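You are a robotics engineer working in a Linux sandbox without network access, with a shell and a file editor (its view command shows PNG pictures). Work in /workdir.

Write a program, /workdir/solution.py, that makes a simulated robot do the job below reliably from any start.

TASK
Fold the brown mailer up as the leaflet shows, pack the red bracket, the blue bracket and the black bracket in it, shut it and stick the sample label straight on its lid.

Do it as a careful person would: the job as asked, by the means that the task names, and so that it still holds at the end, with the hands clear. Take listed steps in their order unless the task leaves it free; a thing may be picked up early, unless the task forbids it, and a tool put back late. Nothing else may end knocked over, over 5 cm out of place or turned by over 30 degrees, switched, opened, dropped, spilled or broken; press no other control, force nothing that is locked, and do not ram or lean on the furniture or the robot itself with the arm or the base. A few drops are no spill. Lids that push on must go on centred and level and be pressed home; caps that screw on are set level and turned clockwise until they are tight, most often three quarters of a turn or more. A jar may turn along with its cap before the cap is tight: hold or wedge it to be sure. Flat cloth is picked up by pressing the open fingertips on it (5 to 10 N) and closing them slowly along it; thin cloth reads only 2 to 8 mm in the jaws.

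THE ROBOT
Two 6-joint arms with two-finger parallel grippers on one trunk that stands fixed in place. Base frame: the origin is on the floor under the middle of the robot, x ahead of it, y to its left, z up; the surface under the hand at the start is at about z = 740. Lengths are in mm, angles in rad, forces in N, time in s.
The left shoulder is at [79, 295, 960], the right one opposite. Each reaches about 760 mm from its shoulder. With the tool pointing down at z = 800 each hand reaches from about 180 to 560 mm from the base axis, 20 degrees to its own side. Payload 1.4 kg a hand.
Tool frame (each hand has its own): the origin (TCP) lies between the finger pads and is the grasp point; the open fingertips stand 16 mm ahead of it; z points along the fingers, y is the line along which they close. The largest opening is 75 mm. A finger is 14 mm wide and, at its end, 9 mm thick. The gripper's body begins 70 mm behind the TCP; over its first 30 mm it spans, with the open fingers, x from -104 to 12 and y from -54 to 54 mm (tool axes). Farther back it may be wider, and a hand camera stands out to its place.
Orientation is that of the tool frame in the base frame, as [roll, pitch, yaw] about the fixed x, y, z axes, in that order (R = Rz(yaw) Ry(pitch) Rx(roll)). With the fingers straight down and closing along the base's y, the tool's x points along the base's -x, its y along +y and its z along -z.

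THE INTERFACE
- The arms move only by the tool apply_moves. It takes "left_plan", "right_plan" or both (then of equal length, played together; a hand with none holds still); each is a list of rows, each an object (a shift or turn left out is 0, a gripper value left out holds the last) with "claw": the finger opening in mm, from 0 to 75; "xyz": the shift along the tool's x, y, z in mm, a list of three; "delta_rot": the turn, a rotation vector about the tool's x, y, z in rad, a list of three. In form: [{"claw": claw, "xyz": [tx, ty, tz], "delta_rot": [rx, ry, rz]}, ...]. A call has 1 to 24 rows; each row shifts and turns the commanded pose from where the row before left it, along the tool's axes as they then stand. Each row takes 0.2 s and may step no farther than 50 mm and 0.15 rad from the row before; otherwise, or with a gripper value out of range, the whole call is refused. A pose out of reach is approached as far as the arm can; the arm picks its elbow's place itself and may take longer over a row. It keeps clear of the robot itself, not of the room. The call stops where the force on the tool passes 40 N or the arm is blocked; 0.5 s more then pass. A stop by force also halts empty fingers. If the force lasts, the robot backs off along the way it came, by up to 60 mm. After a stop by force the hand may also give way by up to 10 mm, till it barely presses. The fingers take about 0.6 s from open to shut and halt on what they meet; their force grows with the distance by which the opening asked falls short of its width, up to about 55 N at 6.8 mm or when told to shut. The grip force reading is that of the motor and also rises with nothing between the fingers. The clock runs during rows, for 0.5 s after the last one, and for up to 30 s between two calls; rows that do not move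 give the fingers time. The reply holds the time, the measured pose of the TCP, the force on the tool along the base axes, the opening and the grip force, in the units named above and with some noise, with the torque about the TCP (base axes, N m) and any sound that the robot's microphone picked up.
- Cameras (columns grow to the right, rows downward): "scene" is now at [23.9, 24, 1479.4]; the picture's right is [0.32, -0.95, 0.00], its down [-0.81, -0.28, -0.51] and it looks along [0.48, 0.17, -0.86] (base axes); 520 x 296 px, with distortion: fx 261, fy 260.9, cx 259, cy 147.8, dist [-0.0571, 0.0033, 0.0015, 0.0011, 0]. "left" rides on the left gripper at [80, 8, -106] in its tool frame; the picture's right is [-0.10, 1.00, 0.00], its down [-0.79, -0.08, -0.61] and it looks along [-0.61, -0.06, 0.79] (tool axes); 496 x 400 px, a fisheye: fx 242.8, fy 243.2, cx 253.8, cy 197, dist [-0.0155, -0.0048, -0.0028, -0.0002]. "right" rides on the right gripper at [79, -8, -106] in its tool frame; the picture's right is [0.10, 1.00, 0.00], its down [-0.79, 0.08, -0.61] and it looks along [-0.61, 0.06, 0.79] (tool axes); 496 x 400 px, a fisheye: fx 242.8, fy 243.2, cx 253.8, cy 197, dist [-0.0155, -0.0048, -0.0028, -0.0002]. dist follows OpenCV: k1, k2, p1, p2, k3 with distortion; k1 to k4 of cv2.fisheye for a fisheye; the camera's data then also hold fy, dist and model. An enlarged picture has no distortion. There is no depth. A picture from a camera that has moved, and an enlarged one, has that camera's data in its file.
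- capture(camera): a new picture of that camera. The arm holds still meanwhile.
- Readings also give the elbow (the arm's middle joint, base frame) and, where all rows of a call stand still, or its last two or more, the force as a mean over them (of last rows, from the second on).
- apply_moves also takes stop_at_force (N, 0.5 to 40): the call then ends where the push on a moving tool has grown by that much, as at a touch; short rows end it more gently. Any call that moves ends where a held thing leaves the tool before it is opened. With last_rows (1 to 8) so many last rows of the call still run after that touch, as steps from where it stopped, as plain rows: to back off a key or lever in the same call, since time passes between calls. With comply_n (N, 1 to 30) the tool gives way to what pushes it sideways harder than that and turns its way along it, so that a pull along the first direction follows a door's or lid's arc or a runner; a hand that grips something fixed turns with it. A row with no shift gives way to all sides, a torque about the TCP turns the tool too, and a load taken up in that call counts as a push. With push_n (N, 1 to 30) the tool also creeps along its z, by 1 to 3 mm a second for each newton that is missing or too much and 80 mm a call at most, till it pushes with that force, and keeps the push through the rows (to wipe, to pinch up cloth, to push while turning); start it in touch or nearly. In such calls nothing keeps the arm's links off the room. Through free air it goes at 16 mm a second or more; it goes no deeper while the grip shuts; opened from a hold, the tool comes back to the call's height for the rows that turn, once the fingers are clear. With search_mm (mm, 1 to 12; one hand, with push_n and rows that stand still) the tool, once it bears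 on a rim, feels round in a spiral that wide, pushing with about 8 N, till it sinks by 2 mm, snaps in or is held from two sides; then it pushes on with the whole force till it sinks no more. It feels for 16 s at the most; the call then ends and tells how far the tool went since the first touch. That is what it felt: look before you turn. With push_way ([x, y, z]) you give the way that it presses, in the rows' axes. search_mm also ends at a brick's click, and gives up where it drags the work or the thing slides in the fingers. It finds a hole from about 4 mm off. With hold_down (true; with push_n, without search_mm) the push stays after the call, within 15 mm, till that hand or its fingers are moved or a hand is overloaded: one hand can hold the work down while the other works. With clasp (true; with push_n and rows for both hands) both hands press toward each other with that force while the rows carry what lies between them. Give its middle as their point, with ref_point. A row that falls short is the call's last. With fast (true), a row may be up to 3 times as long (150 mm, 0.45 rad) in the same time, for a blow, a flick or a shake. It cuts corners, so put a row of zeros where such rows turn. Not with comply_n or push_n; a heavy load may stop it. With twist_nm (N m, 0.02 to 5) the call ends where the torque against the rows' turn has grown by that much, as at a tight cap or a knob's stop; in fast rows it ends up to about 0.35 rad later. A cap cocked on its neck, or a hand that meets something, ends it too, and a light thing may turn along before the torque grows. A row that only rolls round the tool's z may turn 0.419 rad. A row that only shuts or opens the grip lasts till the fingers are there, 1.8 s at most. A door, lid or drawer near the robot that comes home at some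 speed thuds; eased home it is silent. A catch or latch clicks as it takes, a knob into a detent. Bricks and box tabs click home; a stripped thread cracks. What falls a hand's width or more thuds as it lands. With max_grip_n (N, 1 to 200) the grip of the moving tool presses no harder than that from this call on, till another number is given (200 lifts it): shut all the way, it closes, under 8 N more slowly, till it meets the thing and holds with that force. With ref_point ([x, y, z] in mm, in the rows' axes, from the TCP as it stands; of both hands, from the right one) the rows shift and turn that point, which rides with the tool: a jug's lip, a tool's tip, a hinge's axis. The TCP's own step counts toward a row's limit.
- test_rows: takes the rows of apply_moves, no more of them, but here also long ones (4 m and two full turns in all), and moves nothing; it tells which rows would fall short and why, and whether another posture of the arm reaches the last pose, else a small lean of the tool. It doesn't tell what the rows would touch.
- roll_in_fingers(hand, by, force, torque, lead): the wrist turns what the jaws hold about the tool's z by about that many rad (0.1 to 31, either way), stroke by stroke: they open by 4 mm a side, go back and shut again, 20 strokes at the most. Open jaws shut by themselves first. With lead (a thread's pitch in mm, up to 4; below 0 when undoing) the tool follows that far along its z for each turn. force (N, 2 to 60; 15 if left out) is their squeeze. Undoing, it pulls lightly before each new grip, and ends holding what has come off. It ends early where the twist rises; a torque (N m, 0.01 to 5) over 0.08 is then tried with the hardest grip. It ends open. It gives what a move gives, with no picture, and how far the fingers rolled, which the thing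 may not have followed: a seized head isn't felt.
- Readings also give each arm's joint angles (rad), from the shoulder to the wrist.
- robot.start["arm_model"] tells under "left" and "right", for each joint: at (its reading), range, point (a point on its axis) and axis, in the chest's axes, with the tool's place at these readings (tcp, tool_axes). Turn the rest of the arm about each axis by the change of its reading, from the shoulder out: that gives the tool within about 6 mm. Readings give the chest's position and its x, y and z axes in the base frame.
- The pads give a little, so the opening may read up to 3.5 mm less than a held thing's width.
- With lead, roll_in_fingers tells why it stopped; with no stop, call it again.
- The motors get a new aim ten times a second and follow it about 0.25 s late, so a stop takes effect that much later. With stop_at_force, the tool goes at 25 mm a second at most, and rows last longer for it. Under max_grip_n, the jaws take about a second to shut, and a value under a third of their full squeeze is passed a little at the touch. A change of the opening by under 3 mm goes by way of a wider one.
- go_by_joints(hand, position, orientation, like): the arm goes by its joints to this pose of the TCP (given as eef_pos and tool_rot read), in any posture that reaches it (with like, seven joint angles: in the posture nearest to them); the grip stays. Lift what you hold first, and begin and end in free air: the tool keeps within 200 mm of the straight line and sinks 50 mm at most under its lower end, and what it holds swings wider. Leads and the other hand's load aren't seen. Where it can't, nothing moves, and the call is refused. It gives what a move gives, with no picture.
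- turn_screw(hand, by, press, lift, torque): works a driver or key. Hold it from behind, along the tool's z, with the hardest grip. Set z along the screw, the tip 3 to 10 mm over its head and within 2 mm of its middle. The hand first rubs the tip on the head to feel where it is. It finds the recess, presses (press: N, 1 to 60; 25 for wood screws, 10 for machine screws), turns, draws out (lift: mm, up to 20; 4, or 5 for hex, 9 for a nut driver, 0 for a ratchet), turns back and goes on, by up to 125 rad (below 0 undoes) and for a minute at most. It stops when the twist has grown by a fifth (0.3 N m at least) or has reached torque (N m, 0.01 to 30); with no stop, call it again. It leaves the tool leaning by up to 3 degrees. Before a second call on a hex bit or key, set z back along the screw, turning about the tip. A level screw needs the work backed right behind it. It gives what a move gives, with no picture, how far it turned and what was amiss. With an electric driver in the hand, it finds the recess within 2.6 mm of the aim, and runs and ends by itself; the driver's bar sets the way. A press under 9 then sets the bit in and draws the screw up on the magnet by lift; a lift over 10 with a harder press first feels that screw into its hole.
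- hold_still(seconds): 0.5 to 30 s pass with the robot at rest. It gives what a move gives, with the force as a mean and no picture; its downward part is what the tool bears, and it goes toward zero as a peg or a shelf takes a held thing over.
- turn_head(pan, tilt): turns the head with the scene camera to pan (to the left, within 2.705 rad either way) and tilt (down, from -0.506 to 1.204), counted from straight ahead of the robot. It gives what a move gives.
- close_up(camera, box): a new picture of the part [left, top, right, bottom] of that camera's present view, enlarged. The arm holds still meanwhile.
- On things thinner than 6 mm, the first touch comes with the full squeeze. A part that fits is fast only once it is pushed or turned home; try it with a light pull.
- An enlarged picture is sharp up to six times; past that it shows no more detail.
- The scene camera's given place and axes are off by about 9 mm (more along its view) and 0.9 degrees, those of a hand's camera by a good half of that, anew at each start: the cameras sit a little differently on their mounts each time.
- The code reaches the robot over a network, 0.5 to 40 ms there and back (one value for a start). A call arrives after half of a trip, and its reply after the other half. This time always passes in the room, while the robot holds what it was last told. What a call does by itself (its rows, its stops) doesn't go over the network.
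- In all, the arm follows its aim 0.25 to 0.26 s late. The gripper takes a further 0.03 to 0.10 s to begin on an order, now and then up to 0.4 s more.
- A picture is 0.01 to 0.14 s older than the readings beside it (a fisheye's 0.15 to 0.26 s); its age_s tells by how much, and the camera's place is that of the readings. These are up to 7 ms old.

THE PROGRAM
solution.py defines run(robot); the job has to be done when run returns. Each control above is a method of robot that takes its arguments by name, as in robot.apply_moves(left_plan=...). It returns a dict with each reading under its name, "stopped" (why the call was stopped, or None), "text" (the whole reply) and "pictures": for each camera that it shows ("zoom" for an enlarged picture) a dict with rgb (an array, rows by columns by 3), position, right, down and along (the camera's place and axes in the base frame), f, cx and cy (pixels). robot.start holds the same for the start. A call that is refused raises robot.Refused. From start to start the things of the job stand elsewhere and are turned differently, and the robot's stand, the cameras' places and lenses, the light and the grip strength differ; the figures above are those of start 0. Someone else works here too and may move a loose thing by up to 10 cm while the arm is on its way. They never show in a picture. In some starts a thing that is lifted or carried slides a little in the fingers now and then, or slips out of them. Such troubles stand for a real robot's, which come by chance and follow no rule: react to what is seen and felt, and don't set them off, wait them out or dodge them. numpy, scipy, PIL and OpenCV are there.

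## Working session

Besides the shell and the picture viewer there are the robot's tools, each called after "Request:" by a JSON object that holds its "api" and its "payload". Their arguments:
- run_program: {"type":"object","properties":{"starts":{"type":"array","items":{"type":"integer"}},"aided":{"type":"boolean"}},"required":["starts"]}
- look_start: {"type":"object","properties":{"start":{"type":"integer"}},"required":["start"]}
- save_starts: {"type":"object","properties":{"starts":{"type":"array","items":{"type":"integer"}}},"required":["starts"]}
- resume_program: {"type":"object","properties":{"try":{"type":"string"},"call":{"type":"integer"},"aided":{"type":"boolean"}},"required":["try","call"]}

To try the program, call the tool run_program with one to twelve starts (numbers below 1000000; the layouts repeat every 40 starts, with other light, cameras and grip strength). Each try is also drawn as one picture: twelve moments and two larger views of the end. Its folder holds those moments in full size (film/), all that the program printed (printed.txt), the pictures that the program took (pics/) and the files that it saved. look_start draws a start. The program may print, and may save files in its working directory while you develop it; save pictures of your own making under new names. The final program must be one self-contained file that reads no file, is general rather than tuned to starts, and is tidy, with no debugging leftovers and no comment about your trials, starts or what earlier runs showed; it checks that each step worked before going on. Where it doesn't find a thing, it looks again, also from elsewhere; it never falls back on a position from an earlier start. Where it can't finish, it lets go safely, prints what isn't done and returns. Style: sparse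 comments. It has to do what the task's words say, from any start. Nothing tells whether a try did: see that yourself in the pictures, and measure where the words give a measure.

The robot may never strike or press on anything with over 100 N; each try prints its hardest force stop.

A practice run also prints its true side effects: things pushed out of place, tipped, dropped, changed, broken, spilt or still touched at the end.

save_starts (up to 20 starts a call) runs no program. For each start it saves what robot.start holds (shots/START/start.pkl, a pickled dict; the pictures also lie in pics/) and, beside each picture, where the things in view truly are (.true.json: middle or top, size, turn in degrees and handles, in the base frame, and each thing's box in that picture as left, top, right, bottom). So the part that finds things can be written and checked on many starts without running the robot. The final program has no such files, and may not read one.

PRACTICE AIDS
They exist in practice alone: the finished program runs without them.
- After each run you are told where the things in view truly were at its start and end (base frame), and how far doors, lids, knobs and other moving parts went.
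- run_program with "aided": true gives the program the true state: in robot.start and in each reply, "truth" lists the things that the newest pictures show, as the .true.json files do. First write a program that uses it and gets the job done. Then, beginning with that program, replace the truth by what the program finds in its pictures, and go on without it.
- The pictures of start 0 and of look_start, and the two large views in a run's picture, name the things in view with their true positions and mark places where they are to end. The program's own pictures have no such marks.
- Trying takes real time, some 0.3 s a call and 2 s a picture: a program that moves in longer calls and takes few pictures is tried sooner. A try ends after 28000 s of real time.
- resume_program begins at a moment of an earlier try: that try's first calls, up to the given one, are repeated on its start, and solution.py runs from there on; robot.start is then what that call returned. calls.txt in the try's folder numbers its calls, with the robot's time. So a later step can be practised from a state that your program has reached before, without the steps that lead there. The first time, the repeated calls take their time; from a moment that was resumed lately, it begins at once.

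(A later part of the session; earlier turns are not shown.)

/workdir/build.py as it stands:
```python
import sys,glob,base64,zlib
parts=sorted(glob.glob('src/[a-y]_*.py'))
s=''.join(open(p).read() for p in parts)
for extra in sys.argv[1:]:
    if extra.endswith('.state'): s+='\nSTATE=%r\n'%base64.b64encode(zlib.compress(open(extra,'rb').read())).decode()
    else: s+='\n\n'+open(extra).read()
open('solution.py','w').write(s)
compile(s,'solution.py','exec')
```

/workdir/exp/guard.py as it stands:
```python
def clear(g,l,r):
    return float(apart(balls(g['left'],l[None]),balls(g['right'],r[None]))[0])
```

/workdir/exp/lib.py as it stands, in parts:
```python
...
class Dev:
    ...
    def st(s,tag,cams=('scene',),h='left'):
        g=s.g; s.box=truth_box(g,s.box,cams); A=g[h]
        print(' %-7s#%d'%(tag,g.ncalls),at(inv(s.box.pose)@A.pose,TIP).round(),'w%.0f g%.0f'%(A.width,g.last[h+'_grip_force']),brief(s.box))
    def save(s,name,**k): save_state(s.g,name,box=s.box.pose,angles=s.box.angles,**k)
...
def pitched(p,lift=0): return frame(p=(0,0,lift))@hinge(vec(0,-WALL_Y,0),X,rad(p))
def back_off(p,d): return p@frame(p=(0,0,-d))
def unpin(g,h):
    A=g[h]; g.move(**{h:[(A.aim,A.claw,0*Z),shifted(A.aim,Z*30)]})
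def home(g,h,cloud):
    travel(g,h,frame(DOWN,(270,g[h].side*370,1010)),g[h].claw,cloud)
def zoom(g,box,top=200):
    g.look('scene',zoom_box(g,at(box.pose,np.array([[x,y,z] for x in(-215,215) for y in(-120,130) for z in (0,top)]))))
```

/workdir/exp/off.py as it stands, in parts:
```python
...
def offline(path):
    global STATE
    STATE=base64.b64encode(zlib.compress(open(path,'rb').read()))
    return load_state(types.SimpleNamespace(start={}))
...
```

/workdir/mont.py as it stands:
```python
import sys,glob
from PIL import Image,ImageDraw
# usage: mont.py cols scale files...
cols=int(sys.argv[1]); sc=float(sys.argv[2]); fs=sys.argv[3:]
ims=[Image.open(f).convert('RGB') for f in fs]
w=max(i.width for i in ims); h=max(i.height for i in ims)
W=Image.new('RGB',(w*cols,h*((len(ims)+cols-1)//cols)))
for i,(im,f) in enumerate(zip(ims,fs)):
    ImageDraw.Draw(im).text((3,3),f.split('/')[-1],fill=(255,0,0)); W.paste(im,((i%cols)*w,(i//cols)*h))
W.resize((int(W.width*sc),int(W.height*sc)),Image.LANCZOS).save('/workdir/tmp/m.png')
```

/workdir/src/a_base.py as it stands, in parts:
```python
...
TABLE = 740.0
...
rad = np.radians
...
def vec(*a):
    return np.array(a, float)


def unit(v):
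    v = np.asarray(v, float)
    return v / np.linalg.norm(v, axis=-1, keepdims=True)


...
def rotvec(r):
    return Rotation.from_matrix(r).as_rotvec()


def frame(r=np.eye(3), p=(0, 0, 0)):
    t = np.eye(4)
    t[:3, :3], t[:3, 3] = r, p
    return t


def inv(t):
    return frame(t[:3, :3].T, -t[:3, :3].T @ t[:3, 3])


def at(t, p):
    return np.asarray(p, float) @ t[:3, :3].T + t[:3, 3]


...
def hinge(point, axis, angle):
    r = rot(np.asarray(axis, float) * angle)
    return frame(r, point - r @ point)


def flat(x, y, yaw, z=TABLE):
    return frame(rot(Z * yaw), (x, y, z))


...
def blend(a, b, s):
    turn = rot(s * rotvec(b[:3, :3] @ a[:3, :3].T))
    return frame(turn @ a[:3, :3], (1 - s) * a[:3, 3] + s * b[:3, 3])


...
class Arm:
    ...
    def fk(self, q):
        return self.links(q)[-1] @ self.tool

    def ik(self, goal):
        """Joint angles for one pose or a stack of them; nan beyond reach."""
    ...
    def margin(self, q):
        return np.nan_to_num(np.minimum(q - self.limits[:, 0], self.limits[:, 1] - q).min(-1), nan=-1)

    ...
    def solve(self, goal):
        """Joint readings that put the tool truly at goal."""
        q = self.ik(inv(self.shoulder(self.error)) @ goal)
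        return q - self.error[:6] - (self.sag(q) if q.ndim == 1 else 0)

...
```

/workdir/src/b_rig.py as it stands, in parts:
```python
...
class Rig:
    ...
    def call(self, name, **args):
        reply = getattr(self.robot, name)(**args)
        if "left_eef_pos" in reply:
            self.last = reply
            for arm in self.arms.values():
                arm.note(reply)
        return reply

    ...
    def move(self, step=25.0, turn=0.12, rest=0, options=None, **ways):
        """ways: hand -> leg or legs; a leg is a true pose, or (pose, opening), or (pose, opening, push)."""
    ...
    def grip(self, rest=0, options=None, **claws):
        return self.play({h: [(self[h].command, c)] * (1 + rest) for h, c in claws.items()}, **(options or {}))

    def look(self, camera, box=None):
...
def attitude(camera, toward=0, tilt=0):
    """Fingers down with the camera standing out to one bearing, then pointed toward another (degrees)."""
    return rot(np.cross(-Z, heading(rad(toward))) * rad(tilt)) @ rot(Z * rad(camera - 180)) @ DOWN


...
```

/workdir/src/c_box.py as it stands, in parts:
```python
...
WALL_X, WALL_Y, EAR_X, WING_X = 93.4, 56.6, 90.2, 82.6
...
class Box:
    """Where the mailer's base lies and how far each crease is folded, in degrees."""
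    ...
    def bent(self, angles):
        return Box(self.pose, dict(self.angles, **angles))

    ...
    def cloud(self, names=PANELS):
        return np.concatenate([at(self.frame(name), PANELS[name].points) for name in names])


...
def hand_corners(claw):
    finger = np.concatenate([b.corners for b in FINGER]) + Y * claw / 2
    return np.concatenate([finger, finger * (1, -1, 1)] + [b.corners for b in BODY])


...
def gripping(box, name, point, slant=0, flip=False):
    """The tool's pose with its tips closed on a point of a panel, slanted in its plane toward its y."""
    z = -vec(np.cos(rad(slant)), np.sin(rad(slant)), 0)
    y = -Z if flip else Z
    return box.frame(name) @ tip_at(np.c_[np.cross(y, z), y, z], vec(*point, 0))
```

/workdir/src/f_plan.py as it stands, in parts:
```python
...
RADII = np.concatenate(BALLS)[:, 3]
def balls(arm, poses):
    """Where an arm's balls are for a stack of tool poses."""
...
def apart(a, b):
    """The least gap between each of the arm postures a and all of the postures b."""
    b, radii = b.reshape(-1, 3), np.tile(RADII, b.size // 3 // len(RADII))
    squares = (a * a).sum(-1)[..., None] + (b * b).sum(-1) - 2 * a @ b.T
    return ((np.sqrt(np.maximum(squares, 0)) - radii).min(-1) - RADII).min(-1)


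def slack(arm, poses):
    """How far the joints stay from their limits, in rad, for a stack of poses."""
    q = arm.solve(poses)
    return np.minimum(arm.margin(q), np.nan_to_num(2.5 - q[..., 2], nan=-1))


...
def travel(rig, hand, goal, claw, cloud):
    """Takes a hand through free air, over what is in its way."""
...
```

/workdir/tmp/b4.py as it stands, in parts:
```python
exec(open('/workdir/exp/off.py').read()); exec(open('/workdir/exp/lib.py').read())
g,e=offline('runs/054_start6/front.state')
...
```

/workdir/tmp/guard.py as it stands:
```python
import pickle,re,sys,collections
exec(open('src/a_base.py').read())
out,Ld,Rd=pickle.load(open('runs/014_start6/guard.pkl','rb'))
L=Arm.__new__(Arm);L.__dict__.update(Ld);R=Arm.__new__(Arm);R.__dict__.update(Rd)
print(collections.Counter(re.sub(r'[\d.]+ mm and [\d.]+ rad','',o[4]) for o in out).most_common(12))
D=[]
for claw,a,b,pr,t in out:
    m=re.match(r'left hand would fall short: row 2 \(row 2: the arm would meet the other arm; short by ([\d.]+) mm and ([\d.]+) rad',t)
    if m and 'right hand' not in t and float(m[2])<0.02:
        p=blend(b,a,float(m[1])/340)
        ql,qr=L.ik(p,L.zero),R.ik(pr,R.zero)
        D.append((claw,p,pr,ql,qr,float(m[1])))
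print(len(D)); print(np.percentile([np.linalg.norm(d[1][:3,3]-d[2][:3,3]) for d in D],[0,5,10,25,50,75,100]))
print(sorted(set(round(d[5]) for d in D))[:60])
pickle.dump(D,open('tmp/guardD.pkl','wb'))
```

Request:
{"api": "resume_program", "payload": {"try": "054_start6", "call": 216, "aided": true}}

```text
start 6: the program ran to its end; ended at 289 s after 40 calls; force stops 0; side effects: none; picture: runs/056_start6/film.png
truly, at the start (base frame, mm): brown mailer middle [451.0, 53.0, 741.0], turned -86.0 degrees; red bracket middle [473.0, -246.0, 758.0], turned -1.0 degrees; brown mailer inside top [455.0, 53.0, 743.0], turned -86.0 degrees; blue bracket middle [364.0, -201.0, 758.0], turned 106.0 degrees; black bracket middle [401.0, -269.0, 758.0], turned -48.0 degrees; sample label middle [614.0, -165.0, 815.0], turned -74.0 degrees; brown mailer front wall middle [367.0, 46.0, 741.0], turned to 0.0 degrees (shut 90.0, open 0.0); brown mailer right front ear middle [376.0, -68.0, 741.0], turned to -0.0 degrees (shut 90.0, open 0.0); brown mailer right inner wall middle [466.0, -134.0, 741.0], turned to 0.0 degrees (shut 90.0, open 0.0); brown mailer left front ear middle [359.0, 161.0, 741.0], turned to -0.0 degrees (shut 90.0, open 0.0); pallet bracket middle [420.0, -373.0, 762.0], turned -93.0 degrees; brown mailer right wall top middle [463.0, -102.0, 741.0], turned to 0.0 degrees (shut 90.0, open 0.0); brown mailer right outer wall middle [461.0, -70.0, 741.0], turned to -0.0 degrees (shut 90.0, open 0.0); pallet bracket middle [420.0, -427.0, 762.0], turned -90.0 degrees; brown mailer left outer wall middle [442.0, 175.0, 741.0], turned to -0.0 degrees (shut 90.0, open 0.0); pallet bracket middle [520.0, -373.0, 762.0], turned -88.0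 degrees
truly, at the end (base frame, mm): brown mailer middle [432.0, 200.0, 742.0], turned -125.0 degrees; red bracket middle [473.0, -246.0, 758.0], turned -1.0 degrees; brown mailer inside top [435.0, 198.0, 743.0], turned -125.0 degrees; black bracket middle [401.0, -269.0, 758.0], turned -48.0 degrees; sample label middle [614.0, -165.0, 815.0], turned -74.0 degrees; brown mailer right outer wall middle [363.0, 99.0, 742.0], turned to -0.0 degrees (shut 90.0, open 0.0); brown mailer right wall top middle [344.0, 73.0, 742.0], turned to 0.1 degrees (shut 90.0, open 0.0); brown mailer right inner wall middle [326.0, 46.0, 742.0], turned to -0.0 degrees (shut 90.0, open 0.0); brown mailer right back ear middle [436.0, 58.0, 742.0], turned to 0.1 degrees (shut 90.0, open 0.0); brown mailer right front ear middle [311.0, 144.0, 767.0], turned to -0.9 degrees (shut 90.0, open 0.0); brown mailer back wall middle [503.0, 151.0, 742.0], turned to 0.1 degrees (shut 90.0, open 0.0); brown mailer front wall middle [376.0, 239.0, 768.0], turned to 66.3 degrees (shut 90.0, open 0.0); brown mailer right lid wing middle [514.0, 18.0, 742.0], turned to 0.4 degrees (shut 90.0, open 0.0); brown mailer lid middle [572.0, 104.0, 742.0], turned to 0.3 degrees (shut 90.0, open 0.0); brown mailer left outer wall middle [502.0, 301.0, 742.0], turned to -0.0 degrees (shut 90.0, open 0.0); brown mailer left back ear middle [567.0, 247.0, 742.0], turned to 0.6 degrees (shut 90.0, open 0.0)
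truly, parts that move: brown mailer front wall turns from 90 (shut) to 0 (open) degrees: 0 at the start, 0 to 81.8 on the way, 66.3 at the end; brown mailer right front ear turns from 90 (shut) to 0 (open) degrees: -0 at the start, -0.9 to -0 on the way, -0.9 at the end; brown mailer right inner wall turns from 90 (shut) to 0 (open) degrees: 0 at the start, -0.1 to 0 on the way, -0 at the end; brown mailer left front ear turns from 90 (shut) to 0 (open) degrees: -0 at the start, -0.9 to -0 on the way, -0.9 at the end; brown mailer right wall top turns from 90 (shut) to 0 (open) degrees: 0 at the start, 0 to 0.1 on the way, 0.1 at the end; brown mailer right outer wall turns from 90 (shut) to 0 (open) degrees: -0 at the start, -0 to 0.1 on the way, -0 at the end; brown mailer left outer wall turns from 90 (shut) to 0 (open) degrees: -0 at the start, -0 to 0.1 on the way, -0 at the end; brown mailer right back ear turns from 90 (shut) to 0 (open) degrees: 0.1 at the start, 0.1 to 0.1 on the way, 0.1 at the end
 start  #219 [-42. -77. 133.] w0 g42 (487 58 -88 t0) front=82
0 [0.8] 92.40000000000002
1 [0.02] -87.59999999999998
1 [0.25]
 grip   #224 [-26. -61.  32.] w2 g53 (486 58 -88 t0) front=82
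 lifted #227 [-26. -69.  54.] w2 g55 (436 200 -125 t4) front=63
[('brown mailer back wall', [504.0, 150.0, 755.0]), ('brown mailer left back ear', [568.0, 246.0, 754.0])] [434.73  61.83 801.89]
 ear    #235 [108. 101.  69.] w0 g41 (435 200 -125 t4) front=63
 free   #240 [108. 103.  69.] w0 g42 (434 201 -125 t0) front=66
STATE earheld call 241
 0      #243 [109.  93.  69.] w0 g41 (434 201 -125 t0) front=66
[ 2.3  0.7 -2.6] (np.float64(1.990305647936834), np.float64(0.0065107957056694645))
 30     #245 [110.  78.  87.] w0 g42 (434 201 -125 t0) front=66
[ 2.2  0.9 -1.3] (np.float64(1.7397837873963595), np.float64(0.001837217554675528))
 60     #247 [110.  61.  90.] w0 g41 (434 201 -125 t0) front=66
[ 1.9  1.4 -1.6] (np.float64(2.6610215162493165), np.float64(0.0029942783620404393))
 90     #249 [111.  46.  75.] w0 g41 (434 201 -125 t0) front=66
[ 2.2  1.3 -0.6] (np.float64(1.267715164921854), np.float64(0.0022845240413151683))
 115    #251 [111.  33.  59.] w0 g41 (434 201 -125 t0) front=66
[-0.5  0.6  0.6] (np.float64(1.1328469990474679), np.float64(0.0066622016308691264))
 130    #253 [110.  26.  49.] w0 g41 (434 201 -125 t0) front=66
[-1.1 -2.7  3.2] (np.float64(0.6782619512003392), np.float64(0.007905888670947325))
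  [254] None ["right hand out of reach, approached as far as the arm can: row 3 (row 3: the arm would meet the robot's body; short by 3.0 mm and 0.052 rad)"]
 140    #255 [110.  24.  46.] w0 g42 (434 201 -125 t0) front=66
[ 0.7  1.  -1.1] (np.float64(5.232396481592927), np.float64(0.04787720802414883))
```

```bash
cd /workdir; cat > exp/e27.py <<'E'
def run(robot):
    d=Dev(robot); g=d.g; L,R=g['left'],g['right']
    unpin(g,'right'); home(g,'right',d.box.cloud()); d.st('start')
    B=flat(460,200,rad(-125)); heel=lambda a: hinge(vec(-213.8,50.8,0),unit([0.4,0.92,0]),-rad(a)); H=B@heel(15)
    G=gripping(d.box,'front',(30,-25),0,1); hold=inv(d.box.pose)@G; print(slack(L,(H@hold)[None]))
    travel(g,'left',back_off(G,50),30,d.box.cloud()); g.move(step=8,left=G,rest=1); g.grip(left=0,rest=1); d.st('grip')
    g.move(step=10,turn=0.06,left=[blend(d.box.pose,B,0.3)@heel(1)@hold,B@heel(2)@hold,H@hold],rest=1); d.st('lifted',('left','scene')); zoom(g,d.box)
    b=Box(H,d.box.angles); print([ (t['name'],t['centre']) for t in g.truth if 'back' in t['name']], at(b.frame('right back ear'),(26,0,0)),at(b.frame('back'),(29,0,0)))
    E=gripping(b.bent({'right back ear':12}),'right back ear',(22,22),35); print('floor',at(E,hand_corners(60))[:,2].min())
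    travel(g,'right',back_off(E,60),60,b.cloud()); g.look('right'); g.move(step=8,right=E,rest=1); g.look('right'); g.grip(right=0,rest=1); d.st('ear',('right','scene'),'right')
    if R.width<1: return
    g.grip(left=30,rest=1); g.move(left=back_off(L.aim,60)); home(g,'left',b.cloud()); d.st('free',('right','scene'),'right'); zoom(g,d.box)
    d.save('earheld',B=B)
    for th,p in ((0,25),(30,25),(60,22),(90,15),(115,10),(130,9),(140,8)):
        b=Box(B@pitched(p),{'back':th}); g.move(step=8,turn=0.06,right=gripping(b,'right back ear',(22,22),35),rest=1); d.st('%d'%th,('scene',),'right'); print(R.force,R.q)
    zoom(g,d.box)
E
python3 build.py exp/dev.py runs/054_start6/front.state exp/guard.py exp/lib.py exp/e27.py
```

```text
(no output)
```

Request:
{"api": "resume_program", "payload": {"try": "054_start6", "call": 216, "aided": true}}

```text
start 6: the program ran to its end; ended at 292 s after 41 calls; force stops 0; side effects: sample box right back ear is still touched; picture: runs/057_start6/film.png
truly, at the start (base frame, mm): brown mailer middle [451.0, 53.0, 741.0], turned -86.0 degrees; red bracket middle [473.0, -246.0, 758.0], turned -1.0 degrees; brown mailer inside top [455.0, 53.0, 743.0], turned -86.0 degrees; blue bracket middle [364.0, -201.0, 758.0], turned 106.0 degrees; black bracket middle [401.0, -269.0, 758.0], turned -48.0 degrees; sample label middle [614.0, -165.0, 815.0], turned -74.0 degrees; brown mailer front wall middle [367.0, 46.0, 741.0], turned to 0.0 degrees (shut 90.0, open 0.0); brown mailer right front ear middle [376.0, -68.0, 741.0], turned to -0.0 degrees (shut 90.0, open 0.0); brown mailer right inner wall middle [466.0, -134.0, 741.0], turned to 0.0 degrees (shut 90.0, open 0.0); brown mailer left front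 ear middle [359.0, 161.0, 741.0], turned to -0.0 degrees (shut 90.0, open 0.0); pallet bracket middle [420.0, -373.0, 762.0], turned -93.0 degrees; brown mailer right wall top middle [463.0, -102.0, 741.0], turned to 0.0 degrees (shut 90.0, open 0.0); brown mailer right outer wall middle [461.0, -70.0, 741.0], turned to -0.0 degrees (shut 90.0, open 0.0); pallet bracket middle [420.0, -427.0, 762.0], turned -90.0 degrees; brown mailer left outer wall middle [442.0, 175.0, 741.0], turned to -0.0 degrees (shut 90.0, open 0.0); pallet bracket middle [520.0, -373.0, 762.0], turned -88.0 degrees
truly, at the end (base frame, mm): brown mailer middle [458.0, 205.0, 754.0], turned -124.0 degrees; red bracket middle [473.0, -246.0, 758.0], turned -1.0 degrees; brown mailer inside top [461.0, 203.0, 756.0], turned -124.0 degrees; black bracket middle [401.0, -269.0, 758.0], turned -48.0 degrees; sample label middle [614.0, -165.0, 815.0], turned -74.0 degrees; brown mailer right back ear middle [421.0, 92.0, 780.0], turned to 1.5 degrees (shut 90.0, open 0.0); brown mailer right outer wall middle [390.0, 103.0, 754.0], turned to -1.2 degrees (shut 90.0, open 0.0); brown mailer right wall top middle [372.0, 76.0, 753.0], turned to 0.1 degrees (shut 90.0, open 0.0); brown mailer right lid wing middle [368.0, 142.0, 828.0], turned to 1.5 degrees (shut 90.0, open 0.0); brown mailer right inner wall middle [354.0, 50.0, 752.0], turned to -0.1 degrees (shut 90.0, open 0.0); brown mailer right front ear middle [340.0, 146.0, 769.0], turned to -0.9 degrees (shut 90.0, open 0.0); brown mailer back wall middle [484.0, 187.0, 782.0], turned to 134.4 degrees (shut 90.0, open 0.0); brown mailer lid middle [426.0, 226.0, 828.0], turned to 1.0 degrees (shut 90.0, open 0.0); brown mailer front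 wall middle [404.0, 241.0, 770.0], turned to 81.3 degrees (shut 90.0, open 0.0); brown mailer tuck flap middle [371.0, 264.0, 871.0], turned to 0.0 degrees (shut 90.0, open 0.0); brown mailer left lid wing middle [483.0, 313.0, 828.0], turned to 1.2 degrees (shut 90.0, open 0.0)
truly, parts that move: brown mailer front wall turns from 90 (shut) to 0 (open) degrees: 0 at the start, 0 to 81.8 on the way, 81.3 at the end; brown mailer right front ear turns from 90 (shut) to 0 (open) degrees: -0 at the start, -0.9 to -0 on the way, -0.9 at the end; brown mailer right inner wall turns from 90 (shut) to 0 (open) degrees: 0 at the start, -0.1 to 0 on the way, -0.1 at the end; brown mailer left front ear turns from 90 (shut) to 0 (open) degrees: -0 at the start, -0.9 to -0 on the way, -0.9 at the end; brown mailer right wall top turns from 90 (shut) to 0 (open) degrees: 0 at the start, 0 to 0.1 on the way, 0.1 at the end; brown mailer right outer wall turns from 90 (shut) to 0 (open) degrees: -0 at the start, -1.2 to 1.9 on the way, -1.2 at the end; brown mailer left outer wall turns from 90 (shut) to 0 (open) degrees: -0 at the start, -0 to 2.4 on the way, 2.4 at the end; brown mailer right back ear turns from 90 (shut) to 0 (open) degrees: 0.1 at the start, -2.1 to 13.5 on the way, 1.5 at the end
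 start  #219 [-42. -77. 133.] w0 g42 (487 58 -88 t0) front=82
[0.42]
 grip   #224 [-26. -60.  32.] w2 g54 (486 58 -88 t0) front=81
 lifted #228 [-33. -59.  86.] w2 g54 (466 205 -124 t14) front=80
[('brown mailer back wall', [533.0, 154.0, 781.0]), ('brown mailer left back ear', [595.0, 247.0, 756.0])] [467.75  64.36 817.12] [535.83 154.4  789.  ]
floor 758.9731735529268
 ear    #236 [113. 100.  75.] w2 g53 (467 205 -124 t14) front=82 rbe=14 rw=8
 free   #241 [112. 101.  75.] w2 g53 (466 205 -124 t16) front=82 rbe=11 rw=6
STATE earheld call 242
 0      #244 [115.  92.  65.] w2 g54 (455 204 -125 t22) front=81 back=2
[ 1.8  0.2 -0.2] [ 0.42  1.02  1.67 -0.63  0.56  0.83]
 30     #246 [114.  77.  97.] w2 g54 (450 209 -125 t32) front=81 back=18 rbe=-2
[ 1.3 -0.1  2.1] [ 0.53  0.72  1.81 -0.34  0.87  0.35]
 60     #248 [116.  59.  96.] w2 g54 (451 212 -123 t25) front=81 back=53 ro=2 rw=2
[1.1 1.5 1.3] [ 0.71  0.57  1.95 -0.36  1.3   0.06]
 90     #250 [116.  40.  80.] w2 g53 (454 212 -122 t18) front=81 back=85 ro=2 rbe=2
[-1.6 -2.9  2.1] [ 0.88  0.58  2.04 -0.52  1.67 -0.18]
 115    #252 [115.  27.  64.] w2 g54 (456 210 -122 t12) front=81 back=111 rbe=2
[0.2 1.2 1.8] [ 1.02  0.69  2.07 -0.72  1.98 -0.41]
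 130    #254 [114.  19.  54.] w2 g54 (460 206 -124 t11) front=81 back=127 rbe=2
[ 0.1 -1.1  1.5] [ 1.1   0.81  2.06 -0.89  2.18 -0.61]
 140    #256 [114.  16.  52.] w2 g54 (460 206 -124 t12) front=81 back=134
[-1.8 -2.5  0.2] [ 1.15  0.9   2.03 -1.02  2.29 -0.75]
```

```bash
cd /workdir
cat > exp/e28.py <<'E'
def run(robot):
    d=Dev(robot); g=d.g; L,R=g['left'],g['right']; B=d.e['B']
    E=lambda th,p,B=B: gripping(Box(B@pitched(p),{'back':th}),'right back ear',(22,22),35)
    g.move(step=8,turn=0.06,right=[E(*k) for k in ((0,25),(30,25),(60,22),(90,15),(115,10),(130,9),(140,8))],rest=1); d.st('140',h='right')
    for th,p in ((146,6),(152,5)):
        print('floor',at(E(th,p),hand_corners(3))[:,2].min()-TABLE,slack(R,E(th,p)[None]))
        g.move(step=8,turn=0.06,right=E(th,p),rest=1); d.st('%d'%th,h='right'); print(R.force)
    g.call('hold_still',seconds=10); d.st('held',h='right'); zoom(g,d.box)
    W=flat(430,170,rad(-112))
    g.move(step=8,turn=0.06,right=[E(130,9),E(100,12),E(88,8),E(88,6,W),E(88,3,W)],rest=1); d.st('back',h='right'); print('floor',at(R.aim,hand_corners(3))[:,2].min()-TABLE)
    g.grip(right=24,rest=1); g.move(right=back_off(R.aim,50)); home(g,'right',d.box.cloud()); d.st('free',h='right'); zoom(g,d.box); d.save('walls')
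E
python3 build.py exp/dev.py runs/057_start6/earheld.state exp/guard.py exp/lib.py exp/e28.py
```

```text
(no output)
```

Request:
{"api": "resume_program", "payload": {"try": "057_start6", "call": 242, "aided": true}}

```text
start 6: the program ran to its end; ended at 314 s after 19 calls; force stops 0; side effects: none; picture: runs/058_start6/film.png
truly, at the start (base frame, mm): brown mailer middle [451.0, 53.0, 741.0], turned -86.0 degrees; red bracket middle [473.0, -246.0, 758.0], turned -1.0 degrees; brown mailer inside top [455.0, 53.0, 743.0], turned -86.0 degrees; blue bracket middle [364.0, -201.0, 758.0], turned 106.0 degrees; black bracket middle [401.0, -269.0, 758.0], turned -48.0 degrees; sample label middle [614.0, -165.0, 815.0], turned -74.0 degrees; brown mailer front wall middle [367.0, 46.0, 741.0], turned to 0.0 degrees (shut 90.0, open 0.0); brown mailer right front ear middle [376.0, -68.0, 741.0], turned to -0.0 degrees (shut 90.0, open 0.0); brown mailer right inner wall middle [466.0, -134.0, 741.0], turned to 0.0 degrees (shut 90.0, open 0.0); brown mailer left front ear middle [359.0, 161.0, 741.0], turned to -0.0 degrees (shut 90.0, open 0.0); pallet bracket middle [420.0, -373.0, 762.0], turned -93.0 degrees; brown mailer right wall top middle [463.0, -102.0, 741.0], turned to 0.0 degrees (shut 90.0, open 0.0); brown mailer right outer wall middle [461.0, -70.0, 741.0], turned to -0.0 degrees (shut 90.0, open 0.0); pallet bracket middle [420.0, -427.0, 762.0], turned -90.0 degrees; brown mailer left outer wall middle [442.0, 175.0, 741.0], turned to -0.0 degrees (shut 90.0, open 0.0); pallet bracket middle [520.0, -373.0, 762.0], turned -88.0 degrees
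truly, at the end (base frame, mm): brown mailer middle [428.0, 171.0, 742.0], turned -115.0 degrees; red bracket middle [473.0, -246.0, 758.0], turned -1.0 degrees; brown mailer inside top [431.0, 170.0, 743.0], turned -115.0 degrees; blue bracket middle [364.0, -201.0, 758.0], turned 106.0 degrees; black bracket middle [401.0, -269.0, 758.0], turned -48.0 degrees; sample label middle [614.0, -165.0, 815.0], turned -74.0 degrees; pallet bracket middle [420.0, -373.0, 762.0], turned -93.0 degrees; pallet bracket middle [420.0, -427.0, 762.0], turned -90.0 degrees; pallet bracket middle [420.0, -481.0, 762.0], turned -87.0 degrees; brown mailer left front ear middle [420.0, 301.0, 769.0], turned to -0.9 degrees (shut 90.0, open 0.0); shallow bracket tray middle [470.0, -427.0, 747.0], turned -90.0 degrees; pallet bracket middle [520.0, -373.0, 762.0], turned -88.0 degrees; brown mailer front wall middle [372.0, 197.0, 770.0], turned to 81.2 degrees (shut 90.0, open 0.0); pallet bracket middle [520.0, -427.0, 762.0], turned -92.0 degrees; pallet bracket middle [520.0, -481.0, 762.0], turned -89.0 degrees; brown mailer left lid wing middle [546.0, 231.0, 852.0], turned to 1.3 degrees (shut 90.0, open 0.0)
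truly, parts that move: brown mailer front wall turns from 90 (shut) to 0 (open) degrees: 0 at the start, 0 to 81.8 on the way, 81.2 at the end; brown mailer right front ear turns from 90 (shut) to 0 (open) degrees: -0 at the start, -0.9 to -0 on the way, -0.9 at the end; brown mailer right inner wall turns from 90 (shut) to 0 (open) degrees: 0 at the start, -0.1 to 0 on the way, -0.1 at the end; brown mailer left front ear turns from 90 (shut) to 0 (open) degrees: -0 at the start, -0.9 to -0 on the way, -0.9 at the end; brown mailer right wall top turns from 90 (shut) to 0 (open) degrees: 0 at the start, 0 to 0.1 on the way, 0.1 at the end; brown mailer right outer wall turns from 90 (shut) to 0 (open) degrees: -0 at the start, -1.1 to 1.5 on the way, 0.8 at the end; brown mailer left outer wall turns from 90 (shut) to 0 (open) degrees: -0 at the start, -0 to 2.4 on the way, -0 at the end; brown mailer right back ear turns from 90 (shut) to 0 (open) degrees: 0.1 at the start, -2.4 to 12.6 on the way, -1.3 at the end
 140    #246 [113.  14.  50.] w1 g54 (460 205 -124 t11) front=81 back=135
floor 2.00270729311012 [0.48]
  [247] None ["right hand out of reach, approached as far as the arm can: row 1 (row 1: the arm would meet the robot's body; short by 3.0 mm and 0.035 rad)"]
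 146    #248 [113.  14.  50.] w1 g54 (460 205 -124 t11) front=81 back=135
[-1.5 -2.   3.3]
floor -4.854678486683042 [0.39]
  [249] None ["right hand out of reach, approached as far as the arm can: row 1 (row 1: the arm would meet the robot's body; short by 4.0 mm and 0.035 rad)"]
 152    #250 [113.  14.  50.] w1 g54 (460 205 -124 t11) front=81 back=135
[-0.2 -1.6  3.8]
 held   #252 [113.  14.  50.] w1 g54 (460 205 -124 t11) front=81 back=135
 back   #256 [115.  62.  53.] w1 g54 (431 173 -114 t3) front=81 back=79 rbe=-2
floor 35.47386818839527
 free   #260 [564. 120. 233.] w24 g0 (430 172 -115 t0) front=81 back=79 rbe=-2
STATE walls call 261
```

```bash
cd /workdir; ls runs/058_start6/pics | grep png; python3 mont.py 2 0.7 $(ls runs/058_start6/pics/*zoom*.png)
```

```text
283_zoom.png
288_scene.png
290_scene.png
292_scene.png
294_scene.png
295_zoom.png
298_scene.png
302_scene.png
303_zoom.png
```

View /workdir/tmp/m.png

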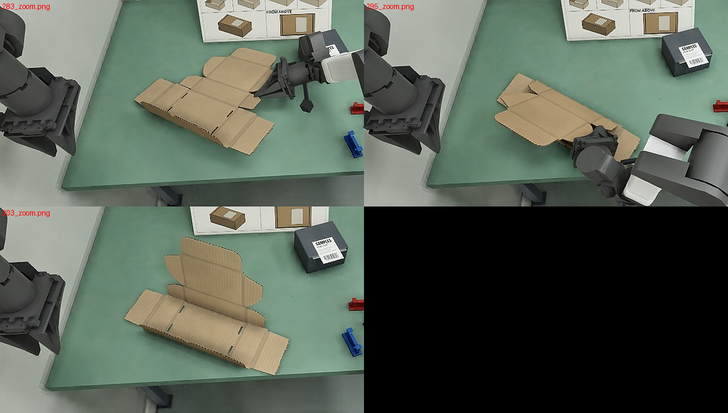

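```bash
cd /workdir; cat > exp/e29.py <<'E'
def run(robot):
    d=Dev(robot); g=d.g; A=g['right']; rs=np.random.RandomState(1); out=[]
    travel(g,'right',frame(attitude(200),(380,-120,1000)),0,d.box.cloud())
    while len(out)<160:
        q=vec(rs.uniform(0.5,1.45),rs.uniform(0.2,1.5),rs.uniform(1.0,2.45),rs.uniform(-1.5,1.0),rs.uniform(1.0,2.7),rs.uniform(-1.5,1.5))
        P=A.fk(q)
        if A.margin(q)<0.05 or P[2,2]>0 or not 760<P[2,3]<950 or np.abs(A.ik(P)-q).max()>0.05: continue
        b=balls(A,P[None])[0]
        if not 90<(b[:,0]-RADII).min()<190 or apart(b[None],balls(g['left'],g['left'].read[None]))[0]<30: continue
        s=inv(A.command)@P
        r=robot.test_rows(right_plan=[{'xyz':s[:3,3].tolist(),'delta_rot':rotvec(s[:3,:3]).tolist()}])
        out.append((q,P,r['text']))
    pickle.dump(out,open('trunk.pkl','wb'))
    for o in out[:6]: print(o[2][:300])
E
python3 build.py exp/dev.py runs/058_start6/walls.state exp/guard.py exp/lib.py exp/e29.py
```

```text
(no output)
```

Request:
{"api": "resume_program", "payload": {"try": "058_start6", "call": 261}}

```text
start 6: the program crashed; ended at 314 s after 0 calls; force stops 0; side effects: none; picture: runs/059_start6/film.png
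truly, at the start (base frame, mm): brown mailer middle [451.0, 53.0, 741.0], turned -86.0 degrees; red bracket middle [473.0, -246.0, 758.0], turned -1.0 degrees; brown mailer inside top [455.0, 53.0, 743.0], turned -86.0 degrees; blue bracket middle [364.0, -201.0, 758.0], turned 106.0 degrees; black bracket middle [401.0, -269.0, 758.0], turned -48.0 degrees; sample label middle [614.0, -165.0, 815.0], turned -74.0 degrees; brown mailer front wall middle [367.0, 46.0, 741.0], turned to 0.0 degrees (shut 90.0, open 0.0); brown mailer right front ear middle [376.0, -68.0, 741.0], turned to -0.0 degrees (shut 90.0, open 0.0); brown mailer right inner wall middle [466.0, -134.0, 741.0], turned to 0.0 degrees (shut 90.0, open 0.0); brown mailer left front ear middle [359.0, 161.0, 741.0], turned to -0.0 degrees (shut 90.0, open 0.0); pallet bracket middle [420.0, -373.0, 762.0], turned -93.0 degrees; brown mailer right wall top middle [463.0, -102.0, 741.0], turned to 0.0 degrees (shut 90.0, open 0.0); brown mailer right outer wall middle [461.0, -70.0, 741.0], turned to -0.0 degrees (shut 90.0, open 0.0); pallet bracket middle [420.0, -427.0, 762.0], turned -90.0 degrees; brown mailer left outer wall middle [442.0, 175.0, 741.0], turned to -0.0 degrees (shut 90.0, open 0.0); pallet bracket middle [520.0, -373.0, 762.0], turned -88.0 degrees
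truly, at the end (base frame, mm): brown mailer middle [428.0, 171.0, 742.0], turned -115.0 degrees; red bracket middle [473.0, -246.0, 758.0], turned -1.0 degrees; brown mailer inside top [431.0, 170.0, 743.0], turned -115.0 degrees; blue bracket middle [364.0, -201.0, 758.0], turned 106.0 degrees; black bracket middle [401.0, -269.0, 758.0], turned -48.0 degrees; sample label middle [614.0, -165.0, 815.0], turned -74.0 degrees; pallet bracket middle [420.0, -373.0, 762.0], turned -93.0 degrees; pallet bracket middle [420.0, -427.0, 762.0], turned -90.0 degrees; pallet bracket middle [420.0, -481.0, 762.0], turned -87.0 degrees; brown mailer left front ear middle [420.0, 301.0, 769.0], turned to -0.9 degrees (shut 90.0, open 0.0); shallow bracket tray middle [470.0, -427.0, 747.0], turned -90.0 degrees; pallet bracket middle [520.0, -373.0, 762.0], turned -88.0 degrees; brown mailer front wall middle [372.0, 197.0, 770.0], turned to 81.2 degrees (shut 90.0, open 0.0); pallet bracket middle [520.0, -427.0, 762.0], turned -92.0 degrees; pallet bracket middle [520.0, -481.0, 762.0], turned -89.0 degrees; brown mailer left lid wing middle [546.0, 231.0, 852.0], turned to 1.3 degrees (shut 90.0, open 0.0)
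truly, parts that move: brown mailer front wall turns from 90 (shut) to 0 (open) degrees: 0 at the start, 0 to 81.3 on the way, 81.2 at the end; brown mailer right front ear turns from 90 (shut) to 0 (open) degrees: -0 at the start, -0.9 to -0 on the way, -0.9 at the end; brown mailer right inner wall turns from 90 (shut) to 0 (open) degrees: 0 at the start, -0.1 to 0 on the way, -0.1 at the end; brown mailer left front ear turns from 90 (shut) to 0 (open) degrees: -0 at the start, -0.9 to -0 on the way, -0.9 at the end; brown mailer right wall top turns from 90 (shut) to 0 (open) degrees: 0 at the start, 0 to 0.1 on the way, 0.1 at the end; brown mailer right outer wall turns from 90 (shut) to 0 (open) degrees: -0 at the start, -1.1 to 1.5 on the way, 0.8 at the end; brown mailer left outer wall turns from 90 (shut) to 0 (open) degrees: -0 at the start, -0 to -0 on the way, -0 at the end; brown mailer right back ear turns from 90 (shut) to 0 (open) degrees: 10.9 at the start, -2.4 to 10.9 on the way, -1.3 at the end
Traceback (most recent call last):
  File "solution.py", line 1006, in run
    travel(g,'right',frame(attitude(200),(380,-120,1000)),0,d.box.cloud())
    ~~~~~~^^^^^^^^^^^^^^^^^^^^^^^^^^^^^^^^^^^^^^^^^^^^^^^^^^^^^^^^^^^^^^^^
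  File "solution.py", line 882, in travel
    rig.move(step=45, turn=0.14, rest=1, **{hand: [(p, claw) for p in best[1]]})
    ~~~~~~~~^^^^^^^^^^^^^^^^^^^^^^^^^^^^^^^^^^^^^^^^^^^^^^^^^^^^^^^^^^^^^^^^^^^^
  File "solution.py", line 332, in move
    paths[hand] += [(self[hand].order(blend(a, b, s), fa + s * (fb - fa)), ca + s * (cb - ca))
                     ~~~~~~~~~~~~~~~~^^^^^^^^^^^^^^^^^^^^^^^^^^^^^^^^^^^^
  File "solution.py", line 203, in order
    raise Failed("a pose is out of the %s arm's reach" % self.hand)
<run_path>.Failed: a pose is out of the right arm's reach
```

```bash
cd /workdir; sed -i 's/frame(attitude(200),(380,-120,1000))/frame(attitude(210,30,25),(400,-120,930))/' exp/e29.py; python3 build.py exp/dev.py runs/058_start6/walls.state exp/guard.py exp/lib.py exp/e29.py
```

```text
(no output)
```

Request:
{"api": "resume_program", "payload": {"try": "058_start6", "call": 261}}

```text
start 6: the program ran to its end; ended at 319 s after 161 calls; force stops 0; side effects: none; picture: runs/060_start6/film.png
truly, at the start (base frame, mm): brown mailer middle [451.0, 53.0, 741.0], turned -86.0 degrees; red bracket middle [473.0, -246.0, 758.0], turned -1.0 degrees; brown mailer inside top [455.0, 53.0, 743.0], turned -86.0 degrees; blue bracket middle [364.0, -201.0, 758.0], turned 106.0 degrees; black bracket middle [401.0, -269.0, 758.0], turned -48.0 degrees; sample label middle [614.0, -165.0, 815.0], turned -74.0 degrees; brown mailer front wall middle [367.0, 46.0, 741.0], turned to 0.0 degrees (shut 90.0, open 0.0); brown mailer right front ear middle [376.0, -68.0, 741.0], turned to -0.0 degrees (shut 90.0, open 0.0); brown mailer right inner wall middle [466.0, -134.0, 741.0], turned to 0.0 degrees (shut 90.0, open 0.0);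 brown mailer left front ear middle [359.0, 161.0, 741.0], turned to -0.0 degrees (shut 90.0, open 0.0); pallet bracket middle [420.0, -373.0, 762.0], turned -93.0 degrees; brown mailer right wall top middle [463.0, -102.0, 741.0], turned to 0.0 degrees (shut 90.0, open 0.0); brown mailer right outer wall middle [461.0, -70.0, 741.0], turned to -0.0 degrees (shut 90.0, open 0.0); pallet bracket middle [420.0, -427.0, 762.0], turned -90.0 degrees; brown mailer left outer wall middle [442.0, 175.0, 741.0], turned to -0.0 degrees (shut 90.0, open 0.0); pallet bracket middle [520.0, -373.0, 762.0], turned -88.0 degrees
truly, at the end (base frame, mm): brown mailer middle [428.0, 171.0, 742.0], turned -115.0 degrees; red bracket middle [473.0, -246.0, 758.0], turned -1.0 degrees; brown mailer inside top [431.0, 170.0, 743.0], turned -115.0 degrees; blue bracket middle [364.0, -201.0, 758.0], turned 106.0 degrees; black bracket middle [401.0, -269.0, 758.0], turned -48.0 degrees; sample label middle [614.0, -165.0, 815.0], turned -74.0 degrees; brown mailer right lid wing middle [461.0, 43.0, 852.0], turned to -0.5 degrees (shut 90.0, open 0.0); brown mailer right back ear middle [438.0, 40.0, 768.0], turned to -1.3 degrees (shut 90.0, open 0.0); brown mailer right inner wall middle [350.0, 2.0, 743.0], turned to -0.1 degrees (shut 90.0, open 0.0); brown mailer right wall top middle [363.0, 30.0, 742.0], turned to 0.1 degrees (shut 90.0, open 0.0); brown mailer right outer wall middle [377.0, 60.0, 742.0], turned to 0.8 degrees (shut 90.0, open 0.0); brown mailer tuck flap middle [521.0, 129.0, 929.0], turned to 0.0 degrees (shut 90.0, open 0.0); label feeder middle [655.0, -154.0, 777.0], turned -74.0 degrees; brown mailer right front ear middle [324.0, 92.0, 769.0], turned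 to -0.9 degrees (shut 90.0, open 0.0); brown mailer lid middle [504.0, 137.0, 851.0], turned to 0.1 degrees (shut 90.0, open 0.0); brown mailer left front ear middle [420.0, 301.0, 769.0], turned to -0.9 degrees (shut 90.0, open 0.0)
truly, parts that move: brown mailer front wall turns from 90 (shut) to 0 (open) degrees: 0 at the start, 0 to 81.2 on the way, 81.2 at the end; brown mailer right front ear turns from 90 (shut) to 0 (open) degrees: -0 at the start, -0.9 to -0 on the way, -0.9 at the end; brown mailer right inner wall turns from 90 (shut) to 0 (open) degrees: 0 at the start, -0.1 to 0 on the way, -0.1 at the end; brown mailer left front ear turns from 90 (shut) to 0 (open) degrees: -0 at the start, -0.9 to -0 on the way, -0.9 at the end; brown mailer right wall top turns from 90 (shut) to 0 (open) degrees: 0 at the start, 0 to 0.1 on the way, 0.1 at the end; brown mailer right outer wall turns from 90 (shut) to 0 (open) degrees: -0 at the start, -0 to 0.8 on the way, 0.8 at the end; brown mailer left outer wall turns from 90 (shut) to 0 (open) degrees: -0 at the start, -0 to -0 on the way, -0 at the end; brown mailer left lid wing turns from 90 (shut) to 0 (open) degrees: 1.3 at the start, 1.3 to 1.3 on the way, 1.3 at the end
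every row is in reach
every row is in reach
every row is in reach
every row is in reach
every row is in reach
every row is in reach
```

```bash
cd /workdir; cat > tmp/tr.py <<'E'
exec(open('/workdir/exp/off.py').read())
g,e=offline('runs/058_start6/walls.state'); A=g['right']
D=pickle.load(open('runs/060_start6/trunk.pkl','rb'))
import collections,re
print(collections.Counter(re.sub(r'[\d.]+','',t)[:110] for q,P,t in D))
bad=np.array(['body' in t for q,P,t in D]); B=balls(A,np.array([P for q,P,t in D]))
def f(x0,z0,z1=0):
    d=np.stack([B[...,0]-x0,np.maximum(B[...,2]-z0,z1-B[...,2])],-1); return (np.linalg.norm(np.maximum(d,0),axis=-1)+np.minimum(d.max(-1),0)-RADII).min(1)
res=sorted((((f(x0,z0,z1)<0)!=bad).sum(),((f(x0,z0,z1)>0)&bad).sum(),x0,z0,z1) for x0 in range(100,200,4) for z0 in range(840,1100,10) for z1 in (0,800,850,880))
print(bad.sum(),res[:12])
c=f(*res[0][2:]); print(np.sort(c[bad])[-8:],np.sort(c[~bad])[:8])
q=vec(1.15,0.9,2.03,-1.02,2.29,-0.75); B=balls(A,A.fk(q)[None]); print(f(*res[0][2:]))
E
python3 tmp/tr.py
```

```text
Counter({'every row is in reach': 142, "right hand would fall short: row  (row : the arm would meet the robot's body; short by  mm and  rad; no clear ": 17, "right hand would fall short: row  (row : the arm would meet the robot's body; short by  mm and  rad; another p": 1})
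18 [(np.int64(5), np.int64(2), 156, 840, 0), (np.int64(5), np.int64(4), 148, 840, 0), (np.int64(6), np.int64(3), 148, 850, 0), (np.int64(6), np.int64(4), 152, 840, 0), (np.int64(7), np.int64(2), 148, 860, 0), (np.int64(7), np.int64(5), 156, 840, 800), (np.int64(8), np.int64(1), 152, 860, 0), (np.int64(8), np.int64(2), 160, 840, 0), (np.int64(8), np.int64(3), 152, 850, 0), (np.int64(8), np.int64(7), 144, 840, 0), (np.int64(8), np.int64(7), 148, 840, 800), (np.int64(8), np.int64(7), 152, 840, 800)]
[-8.8  -7.76 -7.3  -4.4  -3.39 -0.15  9.7  10.64] [-19.01  -6.49  -2.42   1.18   1.95   2.64   3.4    4.11]
[24.98]
```

```bash
cd /workdir; cat >> tmp/tr.py <<'E'
for (q,P,t),b,cc in zip(D,bad,c):
    if b or cc<0:
        bb=balls(A,P[None])[0]; k=(bb[:,0]-RADII).argmin(); print(int(b),q,P[:3,3].round(),'c%.0f'%cc,k,bb[k].round(),re.findall(r'short by [^;]*',t))
for B0,th,p in ((flat(440,200,rad(-125)),130,9),(flat(440,200,rad(-125)),140,8),(flat(460,200,rad(-125)),140,8),(flat(460,200,rad(-125)),146,6)):
    P=gripping(Box(B0@hinge(vec(0,-WALL_Y,0),X,rad(p)),{'back':th}),'right back ear',(22,22),35); q=A.solve(P); bb=balls(A,A.fk(q)[None])[0]; k=(bb[:,0]-RADII).argmin(); print(q,k,bb[k],bb[9])
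E
python3 tmp/tr.py | tail -26
```

```text
[24.98]
1 [ 1.23  0.65  2.23 -0.43  2.4   0.38] [299.  37. 773.] c-9 14 [135.   4. 943.] ['short by 18.0 mm and 0.052 rad']
0 [ 1.23  1.29  1.06 -0.28  1.41  1.36] [221. 372. 782.] c-19 9 [115. 272. 831.] []
1 [ 0.65  1.13  2.41  0.82  2.53 -1.12] [ 224. -375.  794.] c-43 3 [ 119. -278.  772.] ['short by 37.0 mm and 0.279 rad']
0 [ 1.11  0.55  2.38  0.17  2.13 -1.47] [ 292. -113.  766.] c-6 14 [151. -44. 945.] []
1 [ 1.25  0.98  2.06 -1.44  1.43 -1.37] [258. 233. 853.] c-4 14 [136.  29. 870.] ['short by 5.0 mm and 0.035 rad']
1 [ 1.22  0.62  2.16  0.78  1.87 -0.21] [ 178. -148.  774.] c-21 14 [139.   4. 956.] ['short by 33.0 mm and 0.157 rad']
1 [ 1.2   0.66  2.44 -0.62  2.66  1.08] [308. -19. 769.] c-8 14 [125. -45. 919.] ['short by 23.0 mm and 0.105 rad']
1 [0.97 0.28 2.42 0.64 1.64 0.14] [ 158. -168.  791.] c10 9 [ 103. -210.  929.] ['short by 13.0 mm and 0.035 rad']
1 [1.17 0.63 1.97 0.45 1.15 0.03] [124.  31. 765.] c-19 9 [129. -81. 871.] ['short by 59.0 mm and 0.175 rad']
1 [ 1.23  1.24  1.25 -0.41  1.45  1.36] [224. 349. 767.] c-34 9 [112. 255. 816.] ['short by 23.0 mm and 0.052 rad']
1 [ 1.18  0.29  2.29 -0.11  1.18 -0.12] [154.  79. 831.] c11 18 [ 133. -125. 1122.] ['short by 7.0 mm and 0.017 rad']
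1 [0.74 1.13 2.24 0.83 2.62 0.54] [ 218. -336.  767.] c-7 9 [ 114. -254.  845.] ['short by 23.0 mm and 0.122 rad']
1 [ 1.1   0.97  1.7  -0.6   1.04  0.75] [218. 251. 790.] c-9 9 [157. 110. 798.] ['short by 28.0 mm and 0.07 rad']
1 [ 1.05  0.62  2.02  0.79  1.12 -0.96] [149. -64. 767.] c-10 3 [138.  18. 885.] ['short by 30.0 mm and 0.175 rad']
1 [ 1.26  1.02  1.79 -0.33  2.63 -0.63] [342.  68. 760.] c-3 14 [149.  82. 878.] ['short by 7.0 mm and 0.035 rad']
1 [ 1.31  1.    1.83 -0.88  1.23 -1.31] [200. 281. 787.] c-21 14 [130.  80. 886.] ['short by 50.0 mm and 0.244 rad']
1 [ 1.21  0.89  2.08 -0.96  1.88  0.94] [263. 195. 767.] c-42 9 [124. 130. 759.] ['short by 94.0 mm and 0.227 rad']
1 [ 1.03  0.95  2.13 -1.25  1.15  1.33] [228. 191. 808.] c-24 9 [125.  77. 826.] ['short by 32.0 mm and 0.122 rad']
1 [0.78 0.57 2.22 0.91 1.36 1.18] [ 128. -127.  788.] c-0 9 [119. -57. 925.] ['short by 47.0 mm and 0.209 rad']
1 [ 0.57  1.12  2.22  0.95  2.05 -0.83] [ 173. -353.  764.] c-13 3 [ 149. -212.  743.] ['short by 21.0 mm and 0.122 rad']
0 [ 1.25  0.72  2.29 -0.78  1.98 -1.45] [303.  92. 792.] c-2 14 [125.  -8. 918.] []
[ 1.15  0.8   2.09 -0.87  2.22 -0.59] 14 [171.44  22.16 918.92] [275.12 -30.12 794.07]
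[ 1.19  0.9   2.06 -1.    2.33 -0.74] 14 [157.92  28.34 890.6 ] [270.59 -28.75 784.77]
[ 1.14  0.92  2.02 -0.99  2.29 -0.76] 14 [175.96  30.66 889.53] [290.57 -28.47 784.66]
[ 1.16  0.98  2.   -1.07  2.33 -0.83] 14 [171.04  32.68 872.59] [289.16 -28.25 777.23]
```

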